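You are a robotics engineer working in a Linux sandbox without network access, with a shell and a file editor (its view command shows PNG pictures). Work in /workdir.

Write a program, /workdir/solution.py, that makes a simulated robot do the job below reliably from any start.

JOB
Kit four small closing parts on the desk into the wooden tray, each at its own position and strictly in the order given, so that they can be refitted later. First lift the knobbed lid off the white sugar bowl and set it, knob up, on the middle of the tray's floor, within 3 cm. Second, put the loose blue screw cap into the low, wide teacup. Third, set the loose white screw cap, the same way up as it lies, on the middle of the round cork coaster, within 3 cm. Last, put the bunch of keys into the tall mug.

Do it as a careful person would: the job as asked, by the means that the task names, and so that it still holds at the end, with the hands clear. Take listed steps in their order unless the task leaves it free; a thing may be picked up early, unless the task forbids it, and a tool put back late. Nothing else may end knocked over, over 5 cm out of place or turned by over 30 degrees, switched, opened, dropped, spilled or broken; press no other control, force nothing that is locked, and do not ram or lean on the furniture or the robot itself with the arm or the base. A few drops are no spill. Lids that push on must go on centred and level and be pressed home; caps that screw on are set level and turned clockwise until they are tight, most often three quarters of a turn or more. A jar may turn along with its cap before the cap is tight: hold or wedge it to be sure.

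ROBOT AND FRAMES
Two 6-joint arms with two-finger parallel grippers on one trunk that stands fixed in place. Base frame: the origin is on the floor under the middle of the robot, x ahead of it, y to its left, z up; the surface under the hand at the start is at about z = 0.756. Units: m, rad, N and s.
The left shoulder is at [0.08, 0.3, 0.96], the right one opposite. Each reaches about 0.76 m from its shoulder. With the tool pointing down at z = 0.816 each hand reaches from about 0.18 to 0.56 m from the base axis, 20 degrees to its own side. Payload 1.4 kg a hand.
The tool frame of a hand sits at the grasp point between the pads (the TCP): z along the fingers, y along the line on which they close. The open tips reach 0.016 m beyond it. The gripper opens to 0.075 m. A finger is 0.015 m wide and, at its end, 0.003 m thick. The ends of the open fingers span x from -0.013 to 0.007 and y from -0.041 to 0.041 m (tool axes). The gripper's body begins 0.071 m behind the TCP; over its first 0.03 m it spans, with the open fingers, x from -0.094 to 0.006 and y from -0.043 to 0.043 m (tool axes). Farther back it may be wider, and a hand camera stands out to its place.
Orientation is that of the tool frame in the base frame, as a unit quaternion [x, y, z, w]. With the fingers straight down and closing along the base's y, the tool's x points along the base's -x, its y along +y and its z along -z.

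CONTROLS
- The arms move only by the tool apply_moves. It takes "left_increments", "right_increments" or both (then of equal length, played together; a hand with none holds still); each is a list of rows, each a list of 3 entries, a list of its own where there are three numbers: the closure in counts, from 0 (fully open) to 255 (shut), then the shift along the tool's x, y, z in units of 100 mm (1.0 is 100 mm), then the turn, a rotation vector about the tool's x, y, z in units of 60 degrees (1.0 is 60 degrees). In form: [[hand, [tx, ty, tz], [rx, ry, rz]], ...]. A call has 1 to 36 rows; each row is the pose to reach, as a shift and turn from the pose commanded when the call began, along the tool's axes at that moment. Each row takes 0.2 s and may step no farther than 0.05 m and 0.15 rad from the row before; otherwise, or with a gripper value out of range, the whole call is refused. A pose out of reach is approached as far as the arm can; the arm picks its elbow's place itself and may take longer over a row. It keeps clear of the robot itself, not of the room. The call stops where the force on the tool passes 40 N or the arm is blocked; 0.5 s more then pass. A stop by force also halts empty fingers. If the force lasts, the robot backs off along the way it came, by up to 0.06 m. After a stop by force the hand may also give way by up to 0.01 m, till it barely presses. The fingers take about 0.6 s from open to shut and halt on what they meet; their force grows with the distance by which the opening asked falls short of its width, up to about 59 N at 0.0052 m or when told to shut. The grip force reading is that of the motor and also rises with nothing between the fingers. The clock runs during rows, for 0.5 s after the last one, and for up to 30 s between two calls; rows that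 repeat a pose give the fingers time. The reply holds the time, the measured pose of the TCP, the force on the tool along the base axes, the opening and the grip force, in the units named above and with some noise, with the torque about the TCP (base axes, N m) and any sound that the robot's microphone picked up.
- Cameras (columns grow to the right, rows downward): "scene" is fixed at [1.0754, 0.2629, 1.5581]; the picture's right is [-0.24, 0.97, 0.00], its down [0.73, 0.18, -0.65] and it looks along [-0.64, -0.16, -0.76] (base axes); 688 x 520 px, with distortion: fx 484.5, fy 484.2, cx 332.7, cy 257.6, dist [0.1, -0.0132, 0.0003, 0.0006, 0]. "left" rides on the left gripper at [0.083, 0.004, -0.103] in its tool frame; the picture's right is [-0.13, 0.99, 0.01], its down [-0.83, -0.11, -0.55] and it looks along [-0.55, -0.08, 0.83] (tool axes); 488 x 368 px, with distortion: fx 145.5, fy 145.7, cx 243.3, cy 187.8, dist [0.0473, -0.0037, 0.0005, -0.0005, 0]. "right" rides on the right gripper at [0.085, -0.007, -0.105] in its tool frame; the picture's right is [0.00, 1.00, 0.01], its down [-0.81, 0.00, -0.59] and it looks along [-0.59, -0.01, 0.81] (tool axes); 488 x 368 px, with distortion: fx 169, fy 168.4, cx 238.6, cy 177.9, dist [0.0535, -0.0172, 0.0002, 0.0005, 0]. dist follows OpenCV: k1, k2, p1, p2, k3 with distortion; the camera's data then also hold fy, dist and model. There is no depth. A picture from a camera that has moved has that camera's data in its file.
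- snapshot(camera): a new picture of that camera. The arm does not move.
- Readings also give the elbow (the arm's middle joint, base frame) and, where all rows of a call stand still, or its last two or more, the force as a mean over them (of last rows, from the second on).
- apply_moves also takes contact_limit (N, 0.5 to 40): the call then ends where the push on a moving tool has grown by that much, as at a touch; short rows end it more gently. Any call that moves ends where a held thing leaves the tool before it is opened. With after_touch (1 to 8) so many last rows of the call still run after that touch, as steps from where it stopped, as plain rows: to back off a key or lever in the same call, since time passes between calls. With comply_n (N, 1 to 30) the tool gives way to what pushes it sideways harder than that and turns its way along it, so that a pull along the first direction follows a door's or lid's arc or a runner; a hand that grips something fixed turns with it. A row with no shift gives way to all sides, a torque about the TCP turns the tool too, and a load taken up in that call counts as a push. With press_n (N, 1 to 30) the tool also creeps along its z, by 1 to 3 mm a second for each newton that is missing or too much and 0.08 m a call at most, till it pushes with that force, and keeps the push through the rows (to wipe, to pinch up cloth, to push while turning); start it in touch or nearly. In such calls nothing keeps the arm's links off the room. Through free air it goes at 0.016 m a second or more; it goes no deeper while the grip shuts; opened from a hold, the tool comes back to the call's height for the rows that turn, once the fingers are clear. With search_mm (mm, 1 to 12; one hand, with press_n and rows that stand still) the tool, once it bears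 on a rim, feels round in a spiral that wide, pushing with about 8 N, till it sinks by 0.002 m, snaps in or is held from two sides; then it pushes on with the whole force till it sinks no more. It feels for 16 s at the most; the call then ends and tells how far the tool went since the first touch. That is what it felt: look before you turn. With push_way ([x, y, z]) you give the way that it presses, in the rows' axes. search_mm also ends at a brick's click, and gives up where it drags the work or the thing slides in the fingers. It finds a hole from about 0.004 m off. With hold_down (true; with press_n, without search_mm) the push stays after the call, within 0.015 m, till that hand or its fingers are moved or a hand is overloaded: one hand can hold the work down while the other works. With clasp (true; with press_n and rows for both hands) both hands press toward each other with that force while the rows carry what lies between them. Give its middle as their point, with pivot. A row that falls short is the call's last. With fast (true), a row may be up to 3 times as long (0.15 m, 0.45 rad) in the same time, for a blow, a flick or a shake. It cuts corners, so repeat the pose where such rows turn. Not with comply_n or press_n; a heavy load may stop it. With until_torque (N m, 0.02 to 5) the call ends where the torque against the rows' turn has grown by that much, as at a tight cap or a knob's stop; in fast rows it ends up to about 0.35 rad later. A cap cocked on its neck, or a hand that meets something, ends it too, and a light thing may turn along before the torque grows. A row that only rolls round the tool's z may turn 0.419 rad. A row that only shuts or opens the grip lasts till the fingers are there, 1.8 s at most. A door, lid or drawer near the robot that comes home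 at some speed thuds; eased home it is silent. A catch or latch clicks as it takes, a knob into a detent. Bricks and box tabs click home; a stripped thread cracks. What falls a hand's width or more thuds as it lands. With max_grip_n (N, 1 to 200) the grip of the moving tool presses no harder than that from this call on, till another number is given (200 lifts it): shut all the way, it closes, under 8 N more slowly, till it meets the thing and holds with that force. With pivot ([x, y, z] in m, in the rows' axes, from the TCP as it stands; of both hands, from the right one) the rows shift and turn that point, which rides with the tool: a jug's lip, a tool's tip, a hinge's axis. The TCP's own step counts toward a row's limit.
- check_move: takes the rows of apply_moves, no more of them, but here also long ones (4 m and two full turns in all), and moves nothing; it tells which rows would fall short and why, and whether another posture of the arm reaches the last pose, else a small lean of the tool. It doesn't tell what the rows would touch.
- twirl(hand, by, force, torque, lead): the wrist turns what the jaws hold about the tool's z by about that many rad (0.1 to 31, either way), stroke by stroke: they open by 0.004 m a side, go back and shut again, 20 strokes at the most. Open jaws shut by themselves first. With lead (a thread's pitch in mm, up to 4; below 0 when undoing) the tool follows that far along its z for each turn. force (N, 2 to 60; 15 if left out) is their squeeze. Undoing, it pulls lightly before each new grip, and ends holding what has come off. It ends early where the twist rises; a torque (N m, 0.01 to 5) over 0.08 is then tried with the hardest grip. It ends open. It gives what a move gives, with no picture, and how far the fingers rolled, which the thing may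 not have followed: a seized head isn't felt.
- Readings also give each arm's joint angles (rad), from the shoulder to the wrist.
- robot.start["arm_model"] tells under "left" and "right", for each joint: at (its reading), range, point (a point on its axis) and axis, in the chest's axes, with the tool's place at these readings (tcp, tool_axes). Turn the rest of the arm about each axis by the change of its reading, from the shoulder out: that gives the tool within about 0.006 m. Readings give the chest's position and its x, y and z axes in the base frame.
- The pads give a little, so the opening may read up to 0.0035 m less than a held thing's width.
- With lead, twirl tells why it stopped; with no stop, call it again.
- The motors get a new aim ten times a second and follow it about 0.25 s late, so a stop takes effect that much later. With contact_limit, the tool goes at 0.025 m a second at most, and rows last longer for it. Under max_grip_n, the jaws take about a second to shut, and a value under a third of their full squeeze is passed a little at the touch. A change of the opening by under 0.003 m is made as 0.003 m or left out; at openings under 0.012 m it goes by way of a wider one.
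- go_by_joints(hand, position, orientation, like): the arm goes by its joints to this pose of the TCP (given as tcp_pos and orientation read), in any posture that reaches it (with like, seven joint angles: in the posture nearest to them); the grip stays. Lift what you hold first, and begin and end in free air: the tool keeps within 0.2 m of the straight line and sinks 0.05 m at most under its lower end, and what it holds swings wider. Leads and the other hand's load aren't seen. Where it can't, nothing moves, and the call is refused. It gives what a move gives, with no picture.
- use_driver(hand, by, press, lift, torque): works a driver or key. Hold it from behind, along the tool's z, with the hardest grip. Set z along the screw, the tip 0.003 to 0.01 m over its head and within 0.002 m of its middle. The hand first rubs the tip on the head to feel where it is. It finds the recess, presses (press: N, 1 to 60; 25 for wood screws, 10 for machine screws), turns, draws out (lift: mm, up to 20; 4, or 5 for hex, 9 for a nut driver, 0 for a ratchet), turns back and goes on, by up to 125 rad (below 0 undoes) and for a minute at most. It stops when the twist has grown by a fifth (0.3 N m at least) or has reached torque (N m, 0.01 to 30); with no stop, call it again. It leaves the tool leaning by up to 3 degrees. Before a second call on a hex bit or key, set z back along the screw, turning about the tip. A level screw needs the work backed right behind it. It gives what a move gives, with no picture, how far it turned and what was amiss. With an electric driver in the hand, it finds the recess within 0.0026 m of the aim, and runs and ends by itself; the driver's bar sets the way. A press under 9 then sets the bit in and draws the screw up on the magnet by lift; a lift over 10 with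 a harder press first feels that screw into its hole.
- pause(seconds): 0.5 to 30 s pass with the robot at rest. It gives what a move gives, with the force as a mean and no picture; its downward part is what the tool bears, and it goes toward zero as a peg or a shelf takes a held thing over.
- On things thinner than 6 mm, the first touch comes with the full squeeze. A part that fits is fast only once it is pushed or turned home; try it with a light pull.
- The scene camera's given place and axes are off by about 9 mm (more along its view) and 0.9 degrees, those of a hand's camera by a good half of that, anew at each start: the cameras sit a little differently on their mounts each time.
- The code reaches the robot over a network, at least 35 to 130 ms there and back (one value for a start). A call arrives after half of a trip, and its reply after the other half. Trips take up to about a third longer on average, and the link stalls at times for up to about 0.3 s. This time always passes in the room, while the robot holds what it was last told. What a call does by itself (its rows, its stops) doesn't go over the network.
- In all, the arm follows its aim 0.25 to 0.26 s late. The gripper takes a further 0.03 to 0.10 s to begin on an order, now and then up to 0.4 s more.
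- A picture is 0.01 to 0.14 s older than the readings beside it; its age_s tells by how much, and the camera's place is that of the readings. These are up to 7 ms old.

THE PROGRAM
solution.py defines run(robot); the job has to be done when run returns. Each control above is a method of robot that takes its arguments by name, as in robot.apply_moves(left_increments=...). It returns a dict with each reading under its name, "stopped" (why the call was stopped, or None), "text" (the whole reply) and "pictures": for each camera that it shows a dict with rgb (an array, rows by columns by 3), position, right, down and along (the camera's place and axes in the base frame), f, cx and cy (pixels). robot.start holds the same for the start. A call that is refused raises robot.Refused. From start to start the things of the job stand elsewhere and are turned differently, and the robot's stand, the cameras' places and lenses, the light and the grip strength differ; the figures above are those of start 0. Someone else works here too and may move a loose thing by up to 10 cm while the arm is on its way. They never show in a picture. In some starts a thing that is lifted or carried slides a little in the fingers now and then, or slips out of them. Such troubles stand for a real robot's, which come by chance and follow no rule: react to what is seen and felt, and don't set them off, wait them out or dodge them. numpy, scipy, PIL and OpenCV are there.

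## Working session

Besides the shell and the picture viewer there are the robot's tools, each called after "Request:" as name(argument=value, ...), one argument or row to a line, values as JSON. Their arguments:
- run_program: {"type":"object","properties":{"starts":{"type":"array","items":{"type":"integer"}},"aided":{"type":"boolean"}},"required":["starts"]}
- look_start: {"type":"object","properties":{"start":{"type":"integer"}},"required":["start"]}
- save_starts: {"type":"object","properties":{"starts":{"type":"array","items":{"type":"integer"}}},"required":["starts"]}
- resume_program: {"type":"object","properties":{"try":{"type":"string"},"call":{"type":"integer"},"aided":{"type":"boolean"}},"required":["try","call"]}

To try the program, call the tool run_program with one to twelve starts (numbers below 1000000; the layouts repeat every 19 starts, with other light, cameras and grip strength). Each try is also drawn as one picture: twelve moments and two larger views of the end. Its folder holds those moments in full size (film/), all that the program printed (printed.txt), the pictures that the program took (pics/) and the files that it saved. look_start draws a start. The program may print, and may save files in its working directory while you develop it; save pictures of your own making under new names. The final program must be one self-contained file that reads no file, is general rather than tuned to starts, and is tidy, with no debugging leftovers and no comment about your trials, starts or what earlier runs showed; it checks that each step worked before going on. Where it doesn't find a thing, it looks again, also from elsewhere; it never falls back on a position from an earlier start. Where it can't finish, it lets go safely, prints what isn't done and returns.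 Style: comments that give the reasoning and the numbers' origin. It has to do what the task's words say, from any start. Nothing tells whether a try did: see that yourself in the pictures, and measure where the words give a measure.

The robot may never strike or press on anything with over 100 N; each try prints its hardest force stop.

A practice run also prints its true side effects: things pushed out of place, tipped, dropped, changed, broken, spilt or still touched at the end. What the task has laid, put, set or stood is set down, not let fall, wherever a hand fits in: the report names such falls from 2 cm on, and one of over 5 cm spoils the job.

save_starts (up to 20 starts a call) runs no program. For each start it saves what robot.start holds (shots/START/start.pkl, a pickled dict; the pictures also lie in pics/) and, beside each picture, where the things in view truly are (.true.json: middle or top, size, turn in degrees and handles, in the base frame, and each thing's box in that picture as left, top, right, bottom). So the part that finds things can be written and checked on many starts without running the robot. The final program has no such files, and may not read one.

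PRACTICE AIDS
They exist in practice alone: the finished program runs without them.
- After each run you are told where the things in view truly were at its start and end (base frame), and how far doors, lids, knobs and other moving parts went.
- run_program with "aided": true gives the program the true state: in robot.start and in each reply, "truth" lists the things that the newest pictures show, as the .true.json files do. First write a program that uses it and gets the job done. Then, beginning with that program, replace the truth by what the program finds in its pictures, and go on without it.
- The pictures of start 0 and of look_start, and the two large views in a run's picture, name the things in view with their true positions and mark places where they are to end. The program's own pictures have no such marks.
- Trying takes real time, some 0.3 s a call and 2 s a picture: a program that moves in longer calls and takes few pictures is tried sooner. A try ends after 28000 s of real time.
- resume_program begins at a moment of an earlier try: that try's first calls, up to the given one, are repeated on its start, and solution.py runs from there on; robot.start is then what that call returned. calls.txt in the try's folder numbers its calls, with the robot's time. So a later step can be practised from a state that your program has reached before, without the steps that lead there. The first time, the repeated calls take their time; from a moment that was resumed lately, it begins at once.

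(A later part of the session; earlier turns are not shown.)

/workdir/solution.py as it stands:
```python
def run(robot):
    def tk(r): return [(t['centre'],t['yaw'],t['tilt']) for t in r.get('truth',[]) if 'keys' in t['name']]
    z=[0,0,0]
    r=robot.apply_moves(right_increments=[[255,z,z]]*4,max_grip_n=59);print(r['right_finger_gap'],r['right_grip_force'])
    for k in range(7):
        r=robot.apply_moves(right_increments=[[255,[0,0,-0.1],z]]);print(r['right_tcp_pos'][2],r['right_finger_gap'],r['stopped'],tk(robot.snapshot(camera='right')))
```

Request:
run_program(
  starts=[44,54,55,56,59,60,63,78],
  aided=true,
)

```text
start 44: the program ran to its end; ended at 8 s after 15 calls; force stops 0; side effects: none; picture: runs/015_start44/film.png
truly, at the start (base frame, m): sugar bowl lid middle [0.368, -0.048, 0.84], turned 104.0 degrees; wooden tray middle [0.607, 0.042, 0.795], turned -49.0 degrees; bottle cap middle [0.539, -0.205, 0.771], turned -144.0 degrees; teacup middle [0.676, -0.085, 0.804], turned -139.0 degrees; bottle cap middle [0.31, 0.065, 0.771], turned -134.0 degrees; coaster middle [0.462, 0.101, 0.776], turned -139.0 degrees; bunch of keys middle [0.48, -0.158, 0.767], turned 171.0 degrees; mug middle [0.561, 0.174, 0.821], turned -139.0 degrees; teaspoon middle [0.424, 0.326, 0.771], turned -134.0 degrees; blue cleaning cloth middle [0.327, 0.414, 0.775], its own corners [[0.339, 0.511, 0.767], [0.33, 0.507, 0.773], [0.311, 0.513, 0.774], [0.341, 0.508, 0.782]], 29% lying open; sugar bowl middle [0.368, -0.048, 0.797], turned -139.0 degrees; kettle middle [0.532, 0.552, 0.878], turned 131.0 degrees; kettle lid middle [0.55, 0.531, 0.979], turned to -0.0 degrees (shut 0.0, open 82.0); kettle base middle [0.553, 0.529, 0.776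], turned 131.0 degrees; desk left drawer middle [0.205, 0.352, 0.662], slid to 0.0 (shut 0.0, open 0.35); sponge middle [0.17, 0.505, 0.78]
truly, at the end (base frame, m): sugar bowl lid middle [0.368, -0.048, 0.84], turned 104.0 degrees; wooden tray middle [0.607, 0.042, 0.795], turned -49.0 degrees; bottle cap middle [0.539, -0.205, 0.771], turned -144.0 degrees; teacup middle [0.676, -0.085, 0.804], turned -139.0 degrees; bottle cap middle [0.31, 0.065, 0.771], turned -134.0 degrees; coaster middle [0.462, 0.101, 0.776], turned -139.0 degrees; bunch of keys middle [0.48, -0.158, 0.767], turned 171.0 degrees; mug middle [0.561, 0.174, 0.821], turned -139.0 degrees; teaspoon middle [0.424, 0.326, 0.771], turned -134.0 degrees; blue cleaning cloth middle [0.327, 0.414, 0.775], its own corners [[0.339, 0.511, 0.767], [0.33, 0.507, 0.773], [0.311, 0.513, 0.774], [0.341, 0.508, 0.782]], 29% lying open; kettle middle [0.532, 0.552, 0.878], turned 131.0 degrees; kettle lid middle [0.55, 0.531, 0.979], turned to -0.0 degrees (shut 0.0, open 82.0); sugar bowl middle [0.368, -0.048, 0.797], turned -139.0 degrees; kettle base middle [0.553, 0.529, 0.776], turned 131.0 degrees; desk left drawer middle [0.205, 0.352, 0.662], slid to 0.0 (shut 0.0, open 0.35); sponge middle [0.17, 0.505, 0.78]
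truly, parts that move: kettle lid turns from 0 (shut) to 82 (open) degrees: -0 at the start, -0 to -0 on the way, -0 at the end; desk left drawer slides from 0 (shut) to 350 (open) mm: 0 at the start, 0 to 0 on the way, 0 at the end
0.0 42.2
0.8898 0.0 None [([0.48, -0.158, 0.767], 171.0, 0)]
0.8988 0.0 None [([0.48, -0.158, 0.767], 171.0, 0)]
0.9082 0.0 None [([0.48, -0.158, 0.767], 171.0, 0)]
0.9184 0.0 None [([0.48, -0.158, 0.767], 171.0, 0)]
0.9277 0.0 None [([0.48, -0.158, 0.767], 171.0, 0)]
0.9375 0.0 None [([0.48, -0.158, 0.767], 171.0, 0)]
0.9474 0.0 None [([0.48, -0.158, 0.767], 171.0, 0)]

start 54: the program ran to its end; ended at 8 s after 15 calls; force stops 0; side effects: none; picture: runs/015_start54/film.png
truly, at the start (base frame, m): sugar bowl lid middle [0.503, 0.211, 0.827], turned -97.0 degrees; wooden tray middle [0.597, -0.009, 0.782], turned -133.0 degrees; bottle cap middle [0.337, 0.026, 0.758], turned 139.0 degrees; teacup middle [0.478, -0.09, 0.791], turned 137.0 degrees; bottle cap middle [0.584, 0.316, 0.758], turned 134.0 degrees; coaster middle [0.642, 0.141, 0.763], turned 137.0 degrees; bunch of keys middle [0.389, 0.143, 0.754], turned -58.0 degrees; mug middle [0.724, 0.05, 0.807], turned 137.0 degrees; crumpled tissue middle [0.424, -0.228, 0.764]; used glass middle [0.49, -0.344, 0.801], turned 120.0 degrees; sugar bowl middle [0.503, 0.211, 0.783], turned 125.0 degrees; crumpled tissue middle [0.401, -0.426, 0.762]; leftover water bottle middle [0.559, -0.462, 0.857], turned -124.0 degrees; bottle cap middle [0.559, -0.462, 0.96], turned -124.0 degrees; crumpled tissue middle [0.223, -0.456, 0.762]; empty water bottle middle [0.483, -0.556, 0.857], turned 118.0 degrees
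truly, at the end (base frame, m): sugar bowl lid middle [0.503, 0.211, 0.827], turned -97.0 degrees; wooden tray middle [0.597, -0.009, 0.782], turned -133.0 degrees; bottle cap middle [0.337, 0.026, 0.758], turned 139.0 degrees; teacup middle [0.478, -0.09, 0.791], turned 137.0 degrees; bottle cap middle [0.584, 0.316, 0.758], turned 134.0 degrees; coaster middle [0.642, 0.141, 0.763], turned 137.0 degrees; bunch of keys middle [0.389, 0.143, 0.754], turned -58.0 degrees; mug middle [0.724, 0.05, 0.807], turned 137.0 degrees; sugar bowl middle [0.503, 0.211, 0.783], turned 125.0 degrees; used glass middle [0.49, -0.344, 0.801], turned 120.0 degrees; crumpled tissue middle [0.424, -0.228, 0.764]; crumpled tissue middle [0.401, -0.426, 0.762]; bottle cap middle [0.559, -0.462, 0.96], turned -124.0 degrees; leftover water bottle middle [0.559, -0.462, 0.857], turned -124.0 degrees; empty water bottle middle [0.483, -0.556, 0.857], turned 118.0 degrees; crumpled tissue middle [0.223, -0.456, 0.762]
0.0 40.3
0.8895 0.0 None [([0.389, 0.143, 0.754], -58.0, 0)]
0.8988 0.0 None [([0.389, 0.143, 0.754], -58.0, 0)]
0.9082 0.0 None [([0.389, 0.143, 0.754], -58.0, 0)]
0.9184 0.0 None [([0.389, 0.143, 0.754], -58.0, 0)]
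0.929 0.0 None [([0.389, 0.143, 0.754], -58.0, 0)]
0.939 0.0 None [([0.389, 0.143, 0.754], -58.0, 0)]
0.9486 0.0 None [([0.389, 0.143, 0.754], -58.0, 0)]

start 55: the program ran to its end; ended at 7 s after 15 calls; force stops 0; side effects: none; picture: runs/015_start55/film.png
truly, at the start (base frame, m): sugar bowl lid middle [0.47, 0.268, 0.841], turned 17.0 degrees; wooden tray middle [0.591, 0.032, 0.796], turned -129.0 degrees; bottle cap middle [0.32, 0.053, 0.772], turned 140.0 degrees; teacup middle [0.478, -0.056, 0.805], turned 141.0 degrees; bottle cap middle [0.549, 0.348, 0.772], turned 142.0 degrees; coaster middle [0.626, 0.184, 0.777], turned 141.0 degrees; bunch of keys middle [0.369, 0.128, 0.768], turned -69.0 degrees; mug middle [0.714, 0.099, 0.821], turned 141.0 degrees; sugar bowl middle [0.47, 0.268, 0.797], turned 159.0 degrees; crumpled tissue middle [0.424, -0.398, 0.776]; crumpled tissue middle [0.434, -0.198, 0.778]; used glass middle [0.53, -0.313, 0.815], turned -168.0 degrees; leftover water bottle middle [0.578, -0.417, 0.871], turned -125.0 degrees; crumpled tissue middle [0.249, -0.439, 0.776]; bottle cap middle [0.578, -0.417, 0.974], turned -125.0 degrees; empty water bottle middle [0.533, -0.502, 0.871], turned 158.0 degrees
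truly, at the end (base frame, m): sugar bowl lid middle [0.47, 0.268, 0.841], turned 17.0 degrees; wooden tray middle [0.591, 0.032, 0.796], turned -129.0 degrees; bottle cap middle [0.32, 0.053, 0.772], turned 140.0 degrees; teacup middle [0.478, -0.056, 0.805], turned 141.0 degrees; bottle cap middle [0.549, 0.348, 0.772], turned 142.0 degrees; coaster middle [0.626, 0.184, 0.777], turned 141.0 degrees; bunch of keys middle [0.369, 0.128, 0.768], turned -69.0 degrees; mug middle [0.714, 0.099, 0.821], turned 141.0 degrees; sugar bowl middle [0.47, 0.268, 0.797], turned 159.0 degrees; used glass middle [0.53, -0.313, 0.815], turned -168.0 degrees; crumpled tissue middle [0.424, -0.398, 0.776]; crumpled tissue middle [0.434, -0.198, 0.778]; bottle cap middle [0.578, -0.417, 0.974], turned -125.0 degrees; leftover water bottle middle [0.578, -0.417, 0.871], turned -125.0 degrees; empty water bottle middle [0.533, -0.502, 0.871], turned 158.0 degrees; crumpled tissue middle [0.249, -0.439, 0.776]
0.0 40.7
0.8885 0.0 None [([0.369, 0.128, 0.768], -69.0, 0)]
0.8985 0.0 None [([0.369, 0.128, 0.768], -69.0, 0)]
0.9085 0.0 None [([0.369, 0.128, 0.768], -69.0, 0)]
0.9184 0.0 None [([0.369, 0.128, 0.768], -69.0, 0)]
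0.9282 0.0 None [([0.369, 0.128, 0.768], -69.0, 0)]
0.9378 0.0 None [([0.369, 0.128, 0.768], -69.0, 0)]
0.9479 0.0 None [([0.369, 0.128, 0.768], -69.0, 0)]

start 56: the program ran to its end; ended at 8 s after 15 calls; force stops 0; side effects: none; picture: runs/015_start56/film.png
truly, at the start (base frame, m): sugar bowl lid middle [0.466, 0.236, 0.84], turned -60.0 degrees; wooden tray middle [0.572, 0.003, 0.795], turned -135.0 degrees; bottle cap middle [0.3, 0.062, 0.771], turned 129.0 degrees; teacup middle [0.45, -0.073, 0.804], turned 135.0 degrees; bottle cap middle [0.57, 0.303, 0.771], turned 132.0 degrees; coaster middle [0.622, 0.151, 0.776], turned 135.0 degrees; bunch of keys middle [0.395, 0.13, 0.768], turned 155.0 degrees; mug middle [0.701, 0.058, 0.821], turned 135.0 degrees; used glass middle [0.468, -0.322, 0.814], turned 87.0 degrees; sugar bowl middle [0.466, 0.236, 0.797], turned 121.0 degrees; crumpled tissue middle [0.392, -0.21, 0.777]; crumpled tissue middle [0.362, -0.407, 0.775]; leftover water bottle middle [0.499, -0.453, 0.871], turned -120.0 degrees; bottle cap middle [0.499, -0.453, 0.974], turned -120.0 degrees; crumpled tissue middle [0.183, -0.431, 0.775]; empty drink can middle [0.634, -0.476, 0.822], turned -167.0 degrees
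truly, at the end (base frame, m): sugar bowl lid middle [0.466, 0.236, 0.84], turned -60.0 degrees; wooden tray middle [0.572, 0.003, 0.795], turned -135.0 degrees; bottle cap middle [0.3, 0.062, 0.771], turned 129.0 degrees; teacup middle [0.45, -0.073, 0.804], turned 135.0 degrees; bottle cap middle [0.57, 0.303, 0.771], turned 132.0 degrees; coaster middle [0.622, 0.151, 0.776], turned 135.0 degrees; bunch of keys middle [0.395, 0.13, 0.768], turned 155.0 degrees; mug middle [0.701, 0.058, 0.821], turned 135.0 degrees; sugar bowl middle [0.466, 0.236, 0.797], turned 121.0 degrees; used glass middle [0.468, -0.322, 0.814], turned 87.0 degrees; bottle cap middle [0.499, -0.453, 0.974], turned -120.0 degrees; crumpled tissue middle [0.392, -0.21, 0.777]; leftover water bottle middle [0.499, -0.453, 0.871], turned -120.0 degrees; crumpled tissue middle [0.362, -0.407, 0.775]; crumpled tissue middle [0.183, -0.431, 0.775]; empty water bottle middle [0.45, -0.602, 0.871], turned 177.0 degrees
0.0 42.2
0.8894 0.0 None [([0.395, 0.13, 0.768], 155.0, 0)]
0.8977 0.0 None [([0.395, 0.13, 0.768], 155.0, 0)]
0.9085 0.0 None [([0.395, 0.13, 0.768], 155.0, 0)]
0.9177 0.0 None [([0.395, 0.13, 0.768], 155.0, 0)]
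0.9287 0.0 None [([0.395, 0.13, 0.768], 155.0, 0)]
0.938 0.0 None [([0.395, 0.13, 0.768], 155.0, 0)]
0.9478 0.0 None [([0.395, 0.13, 0.768], 155.0, 0)]

start 59: the program ran to its end; ended at 8 s after 15 calls; force stops 0; side effects: none; picture: runs/015_start59/film.png
truly, at the start (base frame, m): sugar bowl lid middle [0.49, 0.083, 0.834], turned 1.0 degrees; wooden tray middle [0.706, -0.019, 0.789], turned -91.0 degrees; bottle cap middle [0.49, -0.156, 0.765], turned 174.0 degrees; teacup middle [0.672, -0.159, 0.798], turned 179.0 degrees; bottle cap middle [0.495, 0.211, 0.765], turned 178.0 degrees; coaster middle [0.638, 0.122, 0.77], turned 179.0 degrees; bunch of keys middle [0.491, -0.031, 0.762], turned 8.0 degrees; mug middle [0.76, 0.11, 0.815], turned 179.0 degrees; sugar bowl middle [0.49, 0.083, 0.791], turned 173.0 degrees; crumpled tissue middle [0.726, -0.297, 0.771]; teaspoon middle [0.756, 0.26, 0.765], turned 168.0 degrees; desk left drawer middle [0.615, 0.481, 0.656], slid to 0.0 (shut 0.0, open 0.35); blue cleaning cloth middle [0.747, 0.445, 0.77], its own corners [[0.821, 0.509, 0.761], [0.812, 0.512, 0.767], [0.802, 0.529, 0.768], [0.821, 0.506, 0.776]], 29% lying open; sponge middle [0.715, 0.596, 0.774]
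truly, at the end (base frame, m): sugar bowl lid middle [0.49, 0.083, 0.834], turned 1.0 degrees; wooden tray middle [0.706, -0.019, 0.789], turned -91.0 degrees; bottle cap middle [0.49, -0.156, 0.765], turned 174.0 degrees; teacup middle [0.672, -0.159, 0.798], turned 179.0 degrees; bottle cap middle [0.495, 0.211, 0.765], turned 178.0 degrees; coaster middle [0.638, 0.122, 0.77], turned 179.0 degrees; bunch of keys middle [0.491, -0.031, 0.762], turned 8.0 degrees; mug middle [0.76, 0.11, 0.815], turned 179.0 degrees; sugar bowl middle [0.49, 0.083, 0.791], turned 173.0 degrees; teaspoon middle [0.756, 0.26, 0.765], turned 168.0 degrees; desk left drawer middle [0.615, 0.481, 0.656], slid to 0.0 (shut 0.0, open 0.35); crumpled tissue middle [0.726, -0.297, 0.771]; blue cleaning cloth middle [0.747, 0.445, 0.77], its own corners [[0.821, 0.509, 0.761], [0.812, 0.512, 0.767], [0.802, 0.529, 0.768], [0.821, 0.506, 0.776]], 29% lying open; sponge middle [0.715, 0.596, 0.774]
truly, parts that move: desk left drawer slides from 0 (shut) to 350 (open) mm: 0 at the start, 0 to 0 on the way, 0 at the end
0.0 37.7
0.8891 0.0 None [([0.491, -0.031, 0.762], 8.0, 0)]
0.8988 0.0 None [([0.491, -0.031, 0.762], 8.0, 0)]
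0.9082 0.0 None [([0.491, -0.031, 0.762], 8.0, 0)]
0.9179 0.0 None [([0.491, -0.031, 0.762], 8.0, 0)]
0.9281 0.0 None [([0.491, -0.031, 0.762], 8.0, 0)]
0.9375 0.0 None [([0.491, -0.031, 0.762], 8.0, 0)]
0.9483 0.0 None [([0.491, -0.031, 0.762], 8.0, 0)]

start 60: the program ran to its end; ended at 9 s after 15 calls; force stops 0; side effects: none; picture: runs/015_start60/film.png
truly, at the start (base frame, m): sugar bowl lid middle [0.41, -0.036, 0.844], turned 164.0 degrees; wooden tray middle [0.637, 0.033, 0.799], turned -50.0 degrees; bottle cap middle [0.559, -0.215, 0.775], turned -136.0 degrees; teacup middle [0.704, -0.094, 0.808], turned -140.0 degrees; bottle cap middle [0.338, 0.066, 0.775], turned -141.0 degrees; coaster middle [0.493, 0.094, 0.78], turned -140.0 degrees; bunch of keys middle [0.469, -0.138, 0.771], turned 70.0 degrees; mug middle [0.592, 0.166, 0.825], turned -140.0 degrees; teaspoon middle [0.422, 0.293, 0.775], turned -122.0 degrees; blue cleaning cloth middle [0.362, 0.409, 0.779], its own corners [[0.375, 0.505, 0.771], [0.366, 0.502, 0.777], [0.347, 0.508, 0.778], [0.377, 0.503, 0.786]], 29% lying open; desk left drawer middle [0.238, 0.348, 0.666], slid to 0.0 (shut 0.0, open 0.35); sponge middle [0.238, 0.507, 0.784]; sugar bowl middle [0.41, -0.036, 0.801], turned -152.0 degrees; kettle middle [0.569, 0.545, 0.882], turned 130.0 degrees; kettle lid middle [0.586, 0.523, 0.983], turned to -0.0 degrees (shut 0.0, open 82.0); kettle base middle [0.589, 0.521, 0.78], turned 130.0 degrees
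truly, at the end (base frame, m): sugar bowl lid middle [0.41, -0.036, 0.844], turned 164.0 degrees; wooden tray middle [0.637, 0.033, 0.799], turned -50.0 degrees; bottle cap middle [0.559, -0.215, 0.775], turned -136.0 degrees; teacup middle [0.704, -0.094, 0.808], turned -140.0 degrees; bottle cap middle [0.338, 0.066, 0.775], turned -141.0 degrees; coaster middle [0.493, 0.094, 0.78], turned -140.0 degrees; bunch of keys middle [0.469, -0.138, 0.771], turned 70.0 degrees; mug middle [0.592, 0.166, 0.825], turned -140.0 degrees; teaspoon middle [0.422, 0.293, 0.775], turned -122.0 degrees; blue cleaning cloth middle [0.362, 0.409, 0.779], its own corners [[0.375, 0.505, 0.771], [0.366, 0.502, 0.777], [0.347, 0.508, 0.778], [0.377, 0.503, 0.786]], 29% lying open; desk left drawer middle [0.238, 0.348, 0.666], slid to 0.0 (shut 0.0, open 0.35); sponge middle [0.238, 0.507, 0.784]; kettle middle [0.569, 0.545, 0.882], turned 130.0 degrees; sugar bowl middle [0.41, -0.036, 0.801], turned -152.0 degrees; kettle lid middle [0.586, 0.523, 0.983], turned to -0.0 degrees (shut 0.0, open 82.0); kettle base middle [0.589, 0.521, 0.78], turned 130.0 degrees
truly, parts that move: desk left drawer slides from 0 (shut) to 350 (open) mm: 0 at the start, 0 to 0 on the way, 0 at the end; kettle lid turns from 0 (shut) to 82 (open) degrees: -0 at the start, -0 to -0 on the way, -0 at the end
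0.0 41.2
0.8894 0.0 None [([0.469, -0.138, 0.771], 70.0, 0)]
0.8973 0.0 None [([0.469, -0.138, 0.771], 70.0, 0)]
0.9084 0.0 None [([0.469, -0.138, 0.771], 70.0, 0)]
0.9181 0.0 None [([0.469, -0.138, 0.771], 70.0, 0)]
0.9269 0.0 None [([0.469, -0.138, 0.771], 70.0, 0)]
0.9377 0.0 None [([0.469, -0.138, 0.771], 70.0, 0)]
0.9474 0.0 None [([0.469, -0.138, 0.771], 70.0, 0)]

start 63: the program ran to its end; ended at 9 s after 15 calls; force stops 0; side effects: none; picture: runs/015_start63/film.png
truly, at the start (base frame, m): sugar bowl lid middle [0.368, -0.048, 0.84], turned 104.0 degrees; wooden tray middle [0.607, 0.042, 0.795], turned -49.0 degrees; bottle cap middle [0.539, -0.205, 0.771], turned -144.0 degrees; teacup middle [0.676, -0.085, 0.804], turned -139.0 degrees; bottle cap middle [0.31, 0.065, 0.771], turned -134.0 degrees; coaster middle [0.462, 0.101, 0.776], turned -139.0 degrees; bunch of keys middle [0.48, -0.158, 0.767], turned 171.0 degrees; mug middle [0.561, 0.174, 0.821], turned -139.0 degrees; teaspoon middle [0.424, 0.326, 0.771], turned -134.0 degrees; blue cleaning cloth middle [0.327, 0.414, 0.775], its own corners [[0.339, 0.511, 0.767], [0.33, 0.507, 0.773], [0.311, 0.513, 0.774], [0.341, 0.508, 0.782]], 29% lying open; sugar bowl middle [0.368, -0.048, 0.797], turned -139.0 degrees; kettle middle [0.532, 0.552, 0.878], turned 131.0 degrees; desk left drawer middle [0.205, 0.352, 0.662], slid to 0.0 (shut 0.0, open 0.35); kettle base middle [0.553, 0.529, 0.776], turned 131.0 degrees; sponge middle [0.17, 0.505, 0.78]
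truly, at the end (base frame, m): sugar bowl lid middle [0.368, -0.048, 0.84], turned 104.0 degrees; wooden tray middle [0.607, 0.042, 0.795], turned -49.0 degrees; bottle cap middle [0.539, -0.205, 0.771], turned -144.0 degrees; teacup middle [0.676, -0.085, 0.804], turned -139.0 degrees; bottle cap middle [0.31, 0.065, 0.771], turned -134.0 degrees; coaster middle [0.462, 0.101, 0.776], turned -139.0 degrees; bunch of keys middle [0.48, -0.158, 0.767], turned 171.0 degrees; mug middle [0.561, 0.174, 0.821], turned -139.0 degrees; teaspoon middle [0.424, 0.326, 0.771], turned -134.0 degrees; blue cleaning cloth middle [0.327, 0.414, 0.775], its own corners [[0.339, 0.511, 0.767], [0.33, 0.507, 0.773], [0.311, 0.513, 0.774], [0.341, 0.508, 0.782]], 29% lying open; kettle middle [0.532, 0.552, 0.878], turned 131.0 degrees; desk left drawer middle [0.205, 0.352, 0.662], slid to 0.0 (shut 0.0, open 0.35); kettle base middle [0.553, 0.529, 0.776], turned 131.0 degrees; sugar bowl middle [0.368, -0.048, 0.797], turned -139.0 degrees; sponge middle [0.17, 0.505, 0.78]
truly, parts that move: desk left drawer slides from 0 (shut) to 350 (open) mm: 0 at the start, 0 to 0 on the way, 0 at the end
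0.0 40.4
0.8895 0.0 None [([0.48, -0.158, 0.767], 171.0, 0)]
0.8984 0.0 None [([0.48, -0.158, 0.767], 171.0, 0)]
0.9084 0.0 None [([0.48, -0.158, 0.767], 171.0, 0)]
0.9184 0.0 None [([0.48, -0.158, 0.767], 171.0, 0)]
0.9289 0.0 None [([0.48, -0.158, 0.767], 171.0, 0)]
0.9387 0.0 None [([0.48, -0.158, 0.767], 171.0, 0)]
0.948 0.0 None [([0.48, -0.158, 0.767], 171.0, 0)]

start 78: the program ran to its end; ended at 8 s after 15 calls; force stops 0; side effects: none; picture: runs/015_start78/film.png
truly, at the start (base frame, m): sugar bowl lid middle [0.49, 0.083, 0.834], turned 1.0 degrees; wooden tray middle [0.706, -0.019, 0.789], turned -91.0 degrees; bottle cap middle [0.49, -0.156, 0.765], turned 174.0 degrees; teacup middle [0.672, -0.159, 0.798], turned 179.0 degrees; bottle cap middle [0.495, 0.211, 0.765], turned 178.0 degrees; coaster middle [0.638, 0.122, 0.77], turned 179.0 degrees; bunch of keys middle [0.491, -0.031, 0.762], turned 8.0 degrees; mug middle [0.76, 0.11, 0.815], turned 179.0 degrees; sugar bowl middle [0.49, 0.083, 0.791], turned 173.0 degrees; crumpled tissue middle [0.726, -0.297, 0.771]; teaspoon middle [0.756, 0.26, 0.765], turned 168.0 degrees; desk left drawer middle [0.615, 0.481, 0.656], slid to 0.0 (shut 0.0, open 0.35); blue cleaning cloth middle [0.747, 0.445, 0.77], its own corners [[0.821, 0.509, 0.761], [0.812, 0.512, 0.767], [0.802, 0.529, 0.768], [0.821, 0.506, 0.776]], 29% lying open; sponge middle [0.715, 0.596, 0.774]
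truly, at the end (base frame, m): sugar bowl lid middle [0.49, 0.083, 0.834], turned 1.0 degrees; wooden tray middle [0.706, -0.019, 0.789], turned -91.0 degrees; bottle cap middle [0.49, -0.156, 0.765], turned 174.0 degrees; teacup middle [0.672, -0.159, 0.798], turned 179.0 degrees; bottle cap middle [0.495, 0.211, 0.765], turned 178.0 degrees; coaster middle [0.638, 0.122, 0.77], turned 179.0 degrees; bunch of keys middle [0.491, -0.031, 0.762], turned 8.0 degrees; mug middle [0.76, 0.11, 0.815], turned 179.0 degrees; sugar bowl middle [0.49, 0.083, 0.791], turned 173.0 degrees; teaspoon middle [0.756, 0.26, 0.765], turned 168.0 degrees; desk left drawer middle [0.615, 0.481, 0.656], slid to 0.0 (shut 0.0, open 0.35); crumpled tissue middle [0.726, -0.297, 0.771]; blue cleaning cloth middle [0.747, 0.445, 0.77], its own corners [[0.821, 0.509, 0.761], [0.812, 0.512, 0.767], [0.802, 0.529, 0.768], [0.821, 0.506, 0.776]], 29% lying open; sponge middle [0.715, 0.596, 0.774]
truly, parts that move: desk left drawer slides from 0 (shut) to 350 (open) mm: 0 at the start, 0 to 0 on the way, 0 at the end
0.0 38.4
0.8896 0.0 None [([0.491, -0.031, 0.762], 8.0, 0)]
0.8984 0.0 None [([0.491, -0.031, 0.762], 8.0, 0)]
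0.9081 0.0 None [([0.491, -0.031, 0.762], 8.0, 0)]
0.9171 0.0 None [([0.491, -0.031, 0.762], 8.0, 0)]
0.9277 0.0 None [([0.491, -0.031, 0.762], 8.0, 0)]
0.9365 0.0 None [([0.491, -0.031, 0.762], 8.0, 0)]
0.947 0.0 None [([0.491, -0.031, 0.762], 8.0, 0)]
```

```bash
cd /workdir && ls && cat build.sh && wc -l src/* final.py && ./build.sh && cat src/p7*
```

```text
build.sh
dev
final.py
pics
runs
shots
solution.py
src
src_bak1
start0
tab.py
v
#!/bin/bash
# dev build: dev/sol.py keeps the note() hooks; final.py has them stripped
cd /workdir; cat src/p?_*.py > dev/sol.py; printf '\ndef note(*a): pass\n' >> dev/sol.py
cat src/p?_*.py | grep -v '^ *note(' > final.py
   218 src/p1_geometry.py
   240 src/p2_shapes.py
   314 src/p3_seeing.py
   304 src/p4_finding.py
   233 src/p5_planning.py
   128 src/p6_moving.py
   327 src/p7_job.py
  1750 final.py
  3514 total
# ------------------------------------------------------------------------------------- the job

ATTEMPTS = 8
WELL_PLACED = 0.026   # the task's 0.03, less what the pictures may be off
STEPS = {"lid": "the lid on the middle of the tray", "blue cap": "the blue cap into the teacup",
         "white cap": "the white cap on the coaster", "keys": "the keys into the mug"}

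# held: the part's pose in the tool.    origin: the tool's pose when it took the part.
Load = namedtuple("Load", "name arm held gap origin")


class Job:
    def __init__(self, robot):
        self.robot = robot
        self.arms = {side: Arm(robot, side) for side in SIDES}
        self.sight = Sight()
        self.load = None        # the part that is in a hand
        self.dropped_in = set()  # parts let go of inside their cups, where they hardly show

    @property
    def belief(self):
        return self.sight.belief

    # --- looking

    def snap(self, arm=None):
        camera = arm.side if arm else "scene"
        view = View(self.robot.snapshot(camera=camera)["pictures"][camera])
        if arm:
            view.side, view.tool = arm.side, view.given @ inv(arm.given_mount)
        return view

    def take_in(self, view, wanted):
        """Blank out the robot and its load in a view, and pass the rest to the sight."""
        if view.side:
            view.mount = self.arms[view.side].mount
        camera = view.camera(self.belief)
        for side, arm in self.arms.items():
            tool = self.belief.true_tool(side, view.tool if side == view.side else arm.read)
            blocks = ([apply(tool, part) for part in gripper_blocks(arm.gap)] if side == view.side
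                      else arm.blocks(self.belief))
            if self.load and self.load.arm is arm:
                hull = PARTS[self.load.name].hull
                blocks.append(apply(tool @ self.load.held, block(hull.min(0), hull.max(0) + 0.006 * Z)))
            for corners in blocks:
                view.cover(camera, corners)
        note("before", self, view, wanted)
        seen = self.sight.take_in(view, set(wanted))
        note("view", self, view, wanted, seen)
        return seen

    def sees(self, arm, name):
        """Whether a thing shows. The hand's own picture best tells where it is from the hand."""
        seen = self.take_in(self.snap(), ())
        seen |= self.take_in(self.snap(arm), {name} - seen)
        return name in seen or name in self.take_in(self.snap(), {name})

    def look_down_on(self, arm, place, height, roll=0.0):
        """Bring a hand's camera over a place, or as near as the arm reaches."""
        heading = heading_to(arm.side, place)
        out = np.clip(norm(place[:2] - ARM_AXIS[arm.side][:2]), 0.3, 0.56)
        tcp = ARM_AXIS[arm.side] * [1, 1, 0] + about(Z, heading) @ [out, 0, self.belief["desk"][0] + height]
        tools = pose(leaning(heading, np.radians(np.arange(5, 61, 5)), roll), tcp)
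        self.travel(arm, tools[np.minimum(solve_arm(arm.side, tools)[1], 0.015).argmax()])

    def calibrate(self, arm):
        """Three views of the tray at different rolls give the camera's seat and the joints' errors."""
        middle = self.belief["tray"][:2]
        place = middle + 0.16 * unit(ARM_AXIS[arm.side][:2] - middle)
        arm.set_jaws(FULL_GAP)
        views = []
        for roll in np.radians([-55, 55, 0, -30, 30]):
            self.look_down_on(arm, place, 0.2, roll)
            views.append(self.snap(arm))
            if len(views) >= 3 and (mount := fit_mount(views, arm.given_mount)) is not None:
                arm.mount = mount
                break
        else:
            self.belief.loosen(arm.side + " seat", [0.005] * 6)
        note("mount", arm)
        for view in views:
            self.take_in(view, ())
        arm.calibrated = True

    def search(self, names):
        """Look for things by the scene camera, then from over each half of the tray and of the
        desk before it, until all have shown. Gives those that haven't."""
        everything = set(SHAPES) - self.dropped_in | set(names)
        missing = set(names) - self.take_in(self.snap(), everything)
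        if "tray" not in self.belief.found:
            raise Setback("the tray isn't in sight")
        front = np.sign(tray_coordinates(self.belief, (0, 0))[1])
        spots = [apply(thing_pose(self.belief, "tray"), [along, front * across, 0])
                 for across, along in ((0.22, 0), (0.22, -0.2), (0.22, 0.2), (0, 0.13), (0, -0.13))]
        for spot in spots:
            if missing:
                arm = self.nearest_arm(spot)
                self.make_ready(arm)
                arm.set_jaws(FULL_GAP)
                self.look_down_on(arm, spot, 0.14)
                missing -= self.take_in(self.snap(arm), missing)
        return missing

    def shows_in_cup(self, name):
        """Look into a part's cup by the scene camera and, failing that, from above it."""
        cup = PARTS[name].goal
        view = self.snap()
        if cup in self.take_in(view, {cup}) and lies_in_cup(self.belief, view, name, cup):
            return True
        place = thing_pose(self.belief, cup)[:3, 3]
        arm = self.nearest_arm(place)
        self.make_ready(arm)
        # Rolled a quarter turn, the camera rides beside the fingers instead of behind them.
        self.look_down_on(arm, place + about(Z, heading_to(arm.side, place)) @ [0.04, -0.05, 0], 0.2, np.pi / 2)
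        view = self.snap(arm)
        return cup in self.take_in(view, {cup}) and lies_in_cup(self.belief, view, name, cup)

    # --- moving about

    def nearest_arm(self, place):
        return self.arms[min(SIDES, key=lambda side: norm(place[:2] - ARM_AXIS[side][:2]))]

    def true_tool(self, arm):
        return self.belief.true_tool(arm.side, arm.read)

    def travel(self, arm, tool):
        points = np.vstack(hand_points(max(arm.gap, arm.opening), arm.mount))
        if self.load and self.load.arm is arm:
            points = np.vstack([points, apply(self.load.held, PARTS[self.load.name].hull)])
        obstacles = Obstacles(self.belief)
        # Where an end of the way is tight itself, the way can be no roomier.
        need = max(obstacles.clearance(np.array([self.true_tool(arm), tool]), points).min(), 0.006)

        def is_clear(poses):
            return obstacles.clearance(self.belief.true_tool(arm.side, poses), points).min() >= need

        arm.travel(lowest_clear_way(arm.side, arm.read, self.belief.read_tool(arm.side, tool), is_clear))

    def park(self, arm):
        """Draw the hand back, high over the desk and out of the scene camera's way."""
        rest = pose(leaning(0, np.radians(15)), ARM_AXIS[arm.side] + [0.22, 0, 0.06])
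        if spread_of(arm.read, rest) > 0.03:
            up = shifted(arm.read, max(self.belief["desk"][0] + 0.2 - arm.read[2, 3], 0) * Z)
            arm.travel(joint_way(arm.side, arm.read, up) + joint_way(arm.side, up, rest))

    def park_all(self, but=None):
        for arm in self.arms.values():
            if arm is not but:
                self.park(arm)

    def make_ready(self, arm):
        self.park_all(but=arm)
        if not arm.calibrated:
            self.calibrate(arm)

    # --- handling the parts

    def hover_over(self, name):
        """Bring a hand over the part until its picture confirms the plan: a grip and a stopover."""
        hull = PARTS[name].hull
        for _ in range(5):
            planner = Planner(self.belief, name, self.arms)
            grip, stopover = planner.transfer()
            note("grip", name, grip, stopover)
            if grip is None:
                raise Setback(f"no hand can take the {name} to the {PARTS[name].goal}")
            arm = self.arms[grip.hold.side]
            self.make_ready(arm)
            arm.opening = LOOK_GAP
            self.travel(arm, shifted(grip.tool, HOVER * Z))
            if not self.sees(arm, name):
                raise Setback(f"the {name} went out of sight")
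            now = Planner(self.belief, name, self.arms)
            if abs(apply(now.thing, hull) - apply(planner.thing, hull)).max() < 0.012:
                if grip := now.grip(grip.hold):
                    return grip, stopover
        raise Setback(f"the {name} didn't stay in place")

    def pick_up(self, name, grip):
        part, arm = PARTS[name], self.arms[grip.hold.side]
        arm.opening = grip.gap
        if arm.lower_to(self.belief.read_tool(arm.side, grip.tool)) > 0.007:
            raise Setback(f"the fingers met something over the {name}")
        note("down", self, arm, name)
        arm.set_jaws(0, 3, max_grip_n=part.force)
        if not 0.5 * part.width < arm.gap < part.width + 0.005:
            raise Setback(f"the fingers missed the {name}")
        held = inv(self.true_tool(arm)) @ thing_pose(self.belief, name)
        held[1, 3] -= apply(held, [*grip.hold.spot, np.mean(part.band)])[1]   # the jaws centre it
        self.load = Load(name, arm, held, arm.gap, grip.tool)
        self.belief.found.discard(name)
        arm.rise(HOVER)
        self.check_load()

    def check_load(self):
        if self.load.arm.gap < 0.4 * self.load.gap:
            raise Setback(f"the {self.load.name} slipped out")

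    def deliver(self):
        """Carry the load over its goal, and let go once the pictures from there confirm the goal."""
        name, arm, held, *_ = self.load
        goal = PARTS[name].goal
        seen_from = None
        for _ in range(5):
            release = Planner(self.belief, name, self.arms).release(arm.side, held)
            note("release", name, release)
            if release is None:
                self.set_aside(self.load.origin)
                raise Setback(f"the {goal} is out of the {arm.side} hand's reach")
            hover = shifted(release.tool, release.hover * Z)
            if seen_from is not None and spread_of(hover, seen_from) < 0.025:
                return self.let_go(release.tool, release.hover, goal in CUPS)
            self.travel(arm, hover)
            self.check_load()
            seen_from = hover if self.sees(arm, goal) else None
            if seen_from is None:
                self.park(arm)
                if not self.sees(arm, goal):
                    raise Setback(f"the {goal} went out of sight")
        raise Setback(f"the {goal} didn't stay in place")

    def set_aside(self, tool):
        """Set the load down short of its goal."""
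        self.travel(self.load.arm, shifted(tool, HOVER * Z))
        self.check_load()
        self.let_go(tool, HOVER, False)

    def let_go(self, tool, way_up, in_cup):
        name, arm, held, gap, _ = self.load
        # On a flat goal, aim a little low: the soft arm then sets the part down with a light touch.
        short = arm.lower_to(self.belief.read_tool(arm.side, shifted(tool, 0 if in_cup else -0.001 * Z)))
        self.check_load()
        if short > 0.015:
            raise Setback(f"the {name} met something on the way down")
        note("down", self, arm, name)
        for _ in range(4):
            arm.set_jaws(gap + 0.002 + LET_GO, 3)   # the pads give by about 0.002
            if not in_cup or arm.gap > arm.opening - 0.0015:
                break
            # The fingers are wedged against the cup and would lift it: open them higher up.
            arm.set_jaws(gap - 0.002, 3)
            arm.rise(0.008)
        self.load = None
        if in_cup:
            self.dropped_in.add(name)
        else:
            thing = self.true_tool(arm) @ held
            self.belief.place(name, thing[:3, 3], float(floor_rise(self.belief, thing[:3, 3])),
                              np.arctan2(thing[1, 0], thing[0, 0]))
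        note("down", self, arm, name)
        arm.rise(way_up)

    def recover(self):
        """After a setback: free the fingers unless they still hold their part, and back off."""
        if self.load and self.load.arm.gap < 0.4 * self.load.gap:
            self.load = None
        for arm in self.arms.values():
            if arm.opening == 0 and not self.load:
                arm.set_jaws(arm.gap + 0.012)
            if arm.read[2, 3] < self.belief["desk"][0] + 0.15:
                arm.rise(HOVER)

    def is_in_place(self, name):
        """Whether, with the hands drawn back, the pictures show this step done."""
        self.park_all()
        goal = PARTS[name].goal
        if name in self.dropped_in and self.shows_in_cup(name):
            return True
        missing = self.search({name, goal})
        # A cup's wall can hide a part: one that was let go of in there and is nowhere else is inside.
        if missing == {name} and goal in CUPS and (name in self.dropped_in or self.shows_in_cup(name)):
            off = 0
        elif missing:
            raise Setback(f"the {' and the '.join(missing)} can't be found")
        else:
            off = norm(self.belief[name][:2] - self.belief[goal][:2])
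        note("off", name, off)
        if goal in CUPS and off < SHAPES[goal].rim[0]:
            self.belief.found.discard(name)
            self.dropped_in.add(name)
            return True
        self.dropped_in.discard(name)
        return off < WELL_PLACED

    def advance(self, name):
        """True if the part is in its place. If not, take it there or to a stopover."""
        stopover = None
        if not self.load:
            if self.is_in_place(name):
                return True
            grip, stopover = self.hover_over(name)
            self.pick_up(name, grip)
        if stopover is None:
            self.deliver()
        else:
            self.set_aside(stopover)
        return False

    def attempt(self, action, *arguments):
        """The action's result; on a setback, tell of it, back off and give False."""
        try:
            return action(*arguments)
        except Setback as setback:
            print(f"Setback: {setback}.")
        with contextlib.suppress(Setback):
            self.recover()
        return False

    def do_step(self, name):
        """Work on one part until it is seen in its place; False if the attempts run out."""
        if any(self.attempt(self.advance, name) for _ in range(ATTEMPTS)):
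            return True
        if self.load:
            self.attempt(self.set_aside, self.load.origin)
            return False
        return self.attempt(self.is_in_place, name)


def run(robot):
    job = Job(robot)
    # The order is strict, so a step that fails ends the job.
    done = list(itertools.takewhile(job.do_step, STEPS))
    # Later work or somebody else may have undone an earlier step.
    done = [name for name in done if name == "keys" or job.do_step(name)]
    job.attempt(job.park_all)
    undone = [text for name, text in STEPS.items() if name not in done]
    print("Not done: " + "; ".join(undone) + "." if undone else "All four parts are kitted.")
```

```bash
cd /workdir && printf "import sys\nsys.path.insert(0,'/workdir/dev')\nfrom hooks import run\n" > solution.py && cat dev/hooks.py && cat dev/score.py && cat dev/lg.sh
```

```text
"""Development logging for sol.note."""
import sol,pickle,time,copy,numpy as np,cv2,os
from sol import *
def overlay(b,view,scale=2):
    im=cv2.resize(view.rgb,None,fx=scale,fy=scale,interpolation=cv2.INTER_CUBIC);cam=view.camera(b)
    cs,_=cv2.findContours(cv2.resize(view.covered,None,fx=scale,fy=scale),cv2.RETR_LIST,cv2.CHAIN_APPROX_SIMPLE);cv2.drawContours(im,cs,-1,(120,0,120),1)
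    for n in b.found:
        F=thing_pose(b,n)
        P=np.vstack([e[0] for e in SHAPES[n].outline(apply(inv(F),cam[:3,3]))]) if SHAPES[n].outline else circle(.05,.006,24) if n=='coaster' else PARTS['keys'].hull
        for p in view.project(cam,apply(F,P)): cv2.circle(im,tuple(((p+.5)*scale-.5).round().astype(int).tolist()),1,(0,255,0),-1)
    return im
def install(robot):
    F=open('log.txt','w');t0=time.time();count=[0];os.makedirs('views',exist_ok=True);truth=[robot.start.get('truth')]
    def P(*a): print(f'{time.time()-t0:4.0f}',*a,file=F,flush=True)
    mm=lambda v:(np.asarray(v)*1000).round(1).tolist()
    ang=lambda T:f'lean {np.degrees(np.arccos(np.clip(-T[2,2],-1,1))):.0f} head {np.degrees(np.arctan2(-T[0,1],T[1,1])):.0f} at {mm(T[:3,3])}'
    def note(k,*a):
        if k=='move':
            arm=a[0];r=arm.reply;truth[0]=r.get('truth')
            extra={k:v for k,v in r.items() if not k.startswith(('left','right','chest')) and k not in('text','pictures','truth','time_s') and v}
            P('   mv',arm.side[0],a[1],f"t{r['time_s']}",'at',mm(arm.read[:3,3]),'lag',mm(difference(arm.commanded,arm.read)),'gap',arm.gap,'F',r[arm.side+'_contact_force'],extra or '')
        elif k=='stage': P('  stage',mm(a[0]),mm(a[1]))
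        elif k=='before':
            job,view,wanted=a;count[0]+=1;v=copy.copy(view);v.gradients=None;v.rgb=cv2.imencode('.png',view.rgb)[1];v.covered=cv2.imencode('.png',view.covered)[1]
            pickle.dump((job.sight,v,wanted,truth[0]),open(f'views/{count[0]:02d}.pkl','wb'))
        elif k=='view':
            job,view,wanted,seen=a;b=job.belief
            P('VIEW',count[0],view.side or 'scene','miss',set(wanted)-seen or '','seen',''.join(sorted(n[:2]+' ' for n in seen)),'desk',mm(b['desk']),{n:mm(b[n][:3]) for n in wanted if n in seen} if len(wanted)<3 else '',('J',np.degrees(b[view.side+' joints']).round(1).tolist(),'play',mm(b[view.side+' play'])) if view.side else '')
        elif k=='mount': P('MOUNT',a[0].side,mm(difference(a[0].mount,a[0].given_mount)))
        elif k=='grip': g=a[1];P('GRIP',a[0],g and (g.hold.side,round(float(g.cost),2),round(np.degrees(g.hold.angle)),ang(g.tool),mm(g.gap)),'' if a[2] is None else 'STOP '+ang(a[2]))
        elif k=='release': g=a[1];P('RELEASE',a[0],g and (round(float(g.cost),2),ang(g.tool),mm(g.hover)))
        elif k=='down':
            job,arm,name=a;P('DOWN',name,ang(job.true_tool(arm)),'desk',mm(job.belief['desk']))
            if os.path.exists('/workdir/dev/SNAP'):
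                v=job.snap(arm);v.mount=arm.mount;cv2.imwrite(f'views/{count[0]:02d}_{time.time()-t0:03.0f}.jpg',v.rgb[...,::-1])
        elif k=='round': 
            if a[0]: P('  round',{n:(round(float(v[0]),2),mm(v[1][:3])) for n,v in a[0].items()})
        else: P(' ',k,*a)
    sol.note=note
def run(robot):
    install(robot);sol.run(robot)
def load_view(run,k):
    import glob
    s,v,w,tr=pickle.load(open(glob.glob(f'/workdir/runs/{run}/views/{k:02d}.pkl')[-1],'rb'))
    v.rgb=cv2.imdecode(v.rgb,-1);v.covered=cv2.imdecode(v.covered,-1);v.gradients=[gradient(v.rgb[...,1]),gradient(v.rgb[...,2])]
    return s,v,w,tr
# one line per run: setbacks, relays, offsets
import sys,glob,re
for d in sorted(glob.glob(f'/workdir/runs/{sys.argv[1]}_*')):
    L=open(d+'/log.txt').read()
    print(d[-9:],'relay',L.count('STOP'),'thud',L.count('thud'),'off',[round(float(x)*1000) for x in re.findall(r' off [a-z ]+ ([0-9.]+)',L) if float(x)<0.05],'maxF',max(round(sum(float(v)**2 for v in f.split(','))**.5) for f in re.findall(r' F \[(.*?)\]',L)),'rel',re.findall(r'RELEASE (\w)\w* ?\w* \(([0-9.]+)',L)[1::2],L.splitlines()[-1][:5])
#!/bin/bash
# lg.sh run 'from-pattern' nlines [all]
f=$(ls -d /workdir/runs/$1 | tail -1)/log.txt
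sed -n "/$2/,\$p" $f | ( [ -n "$4" ] && cat || grep -v -E ' mv .*\] $|stage [0-9]+\.|  round|  coaster' ) | sed -E "s/\('J'.*//; s/np.float64//; s/array//; s/([0-9]\.[0-9]{3})[0-9]+/\1/g; s/, /,/g; s/ +/ /g" | cut -c1-170 | head -$3
```

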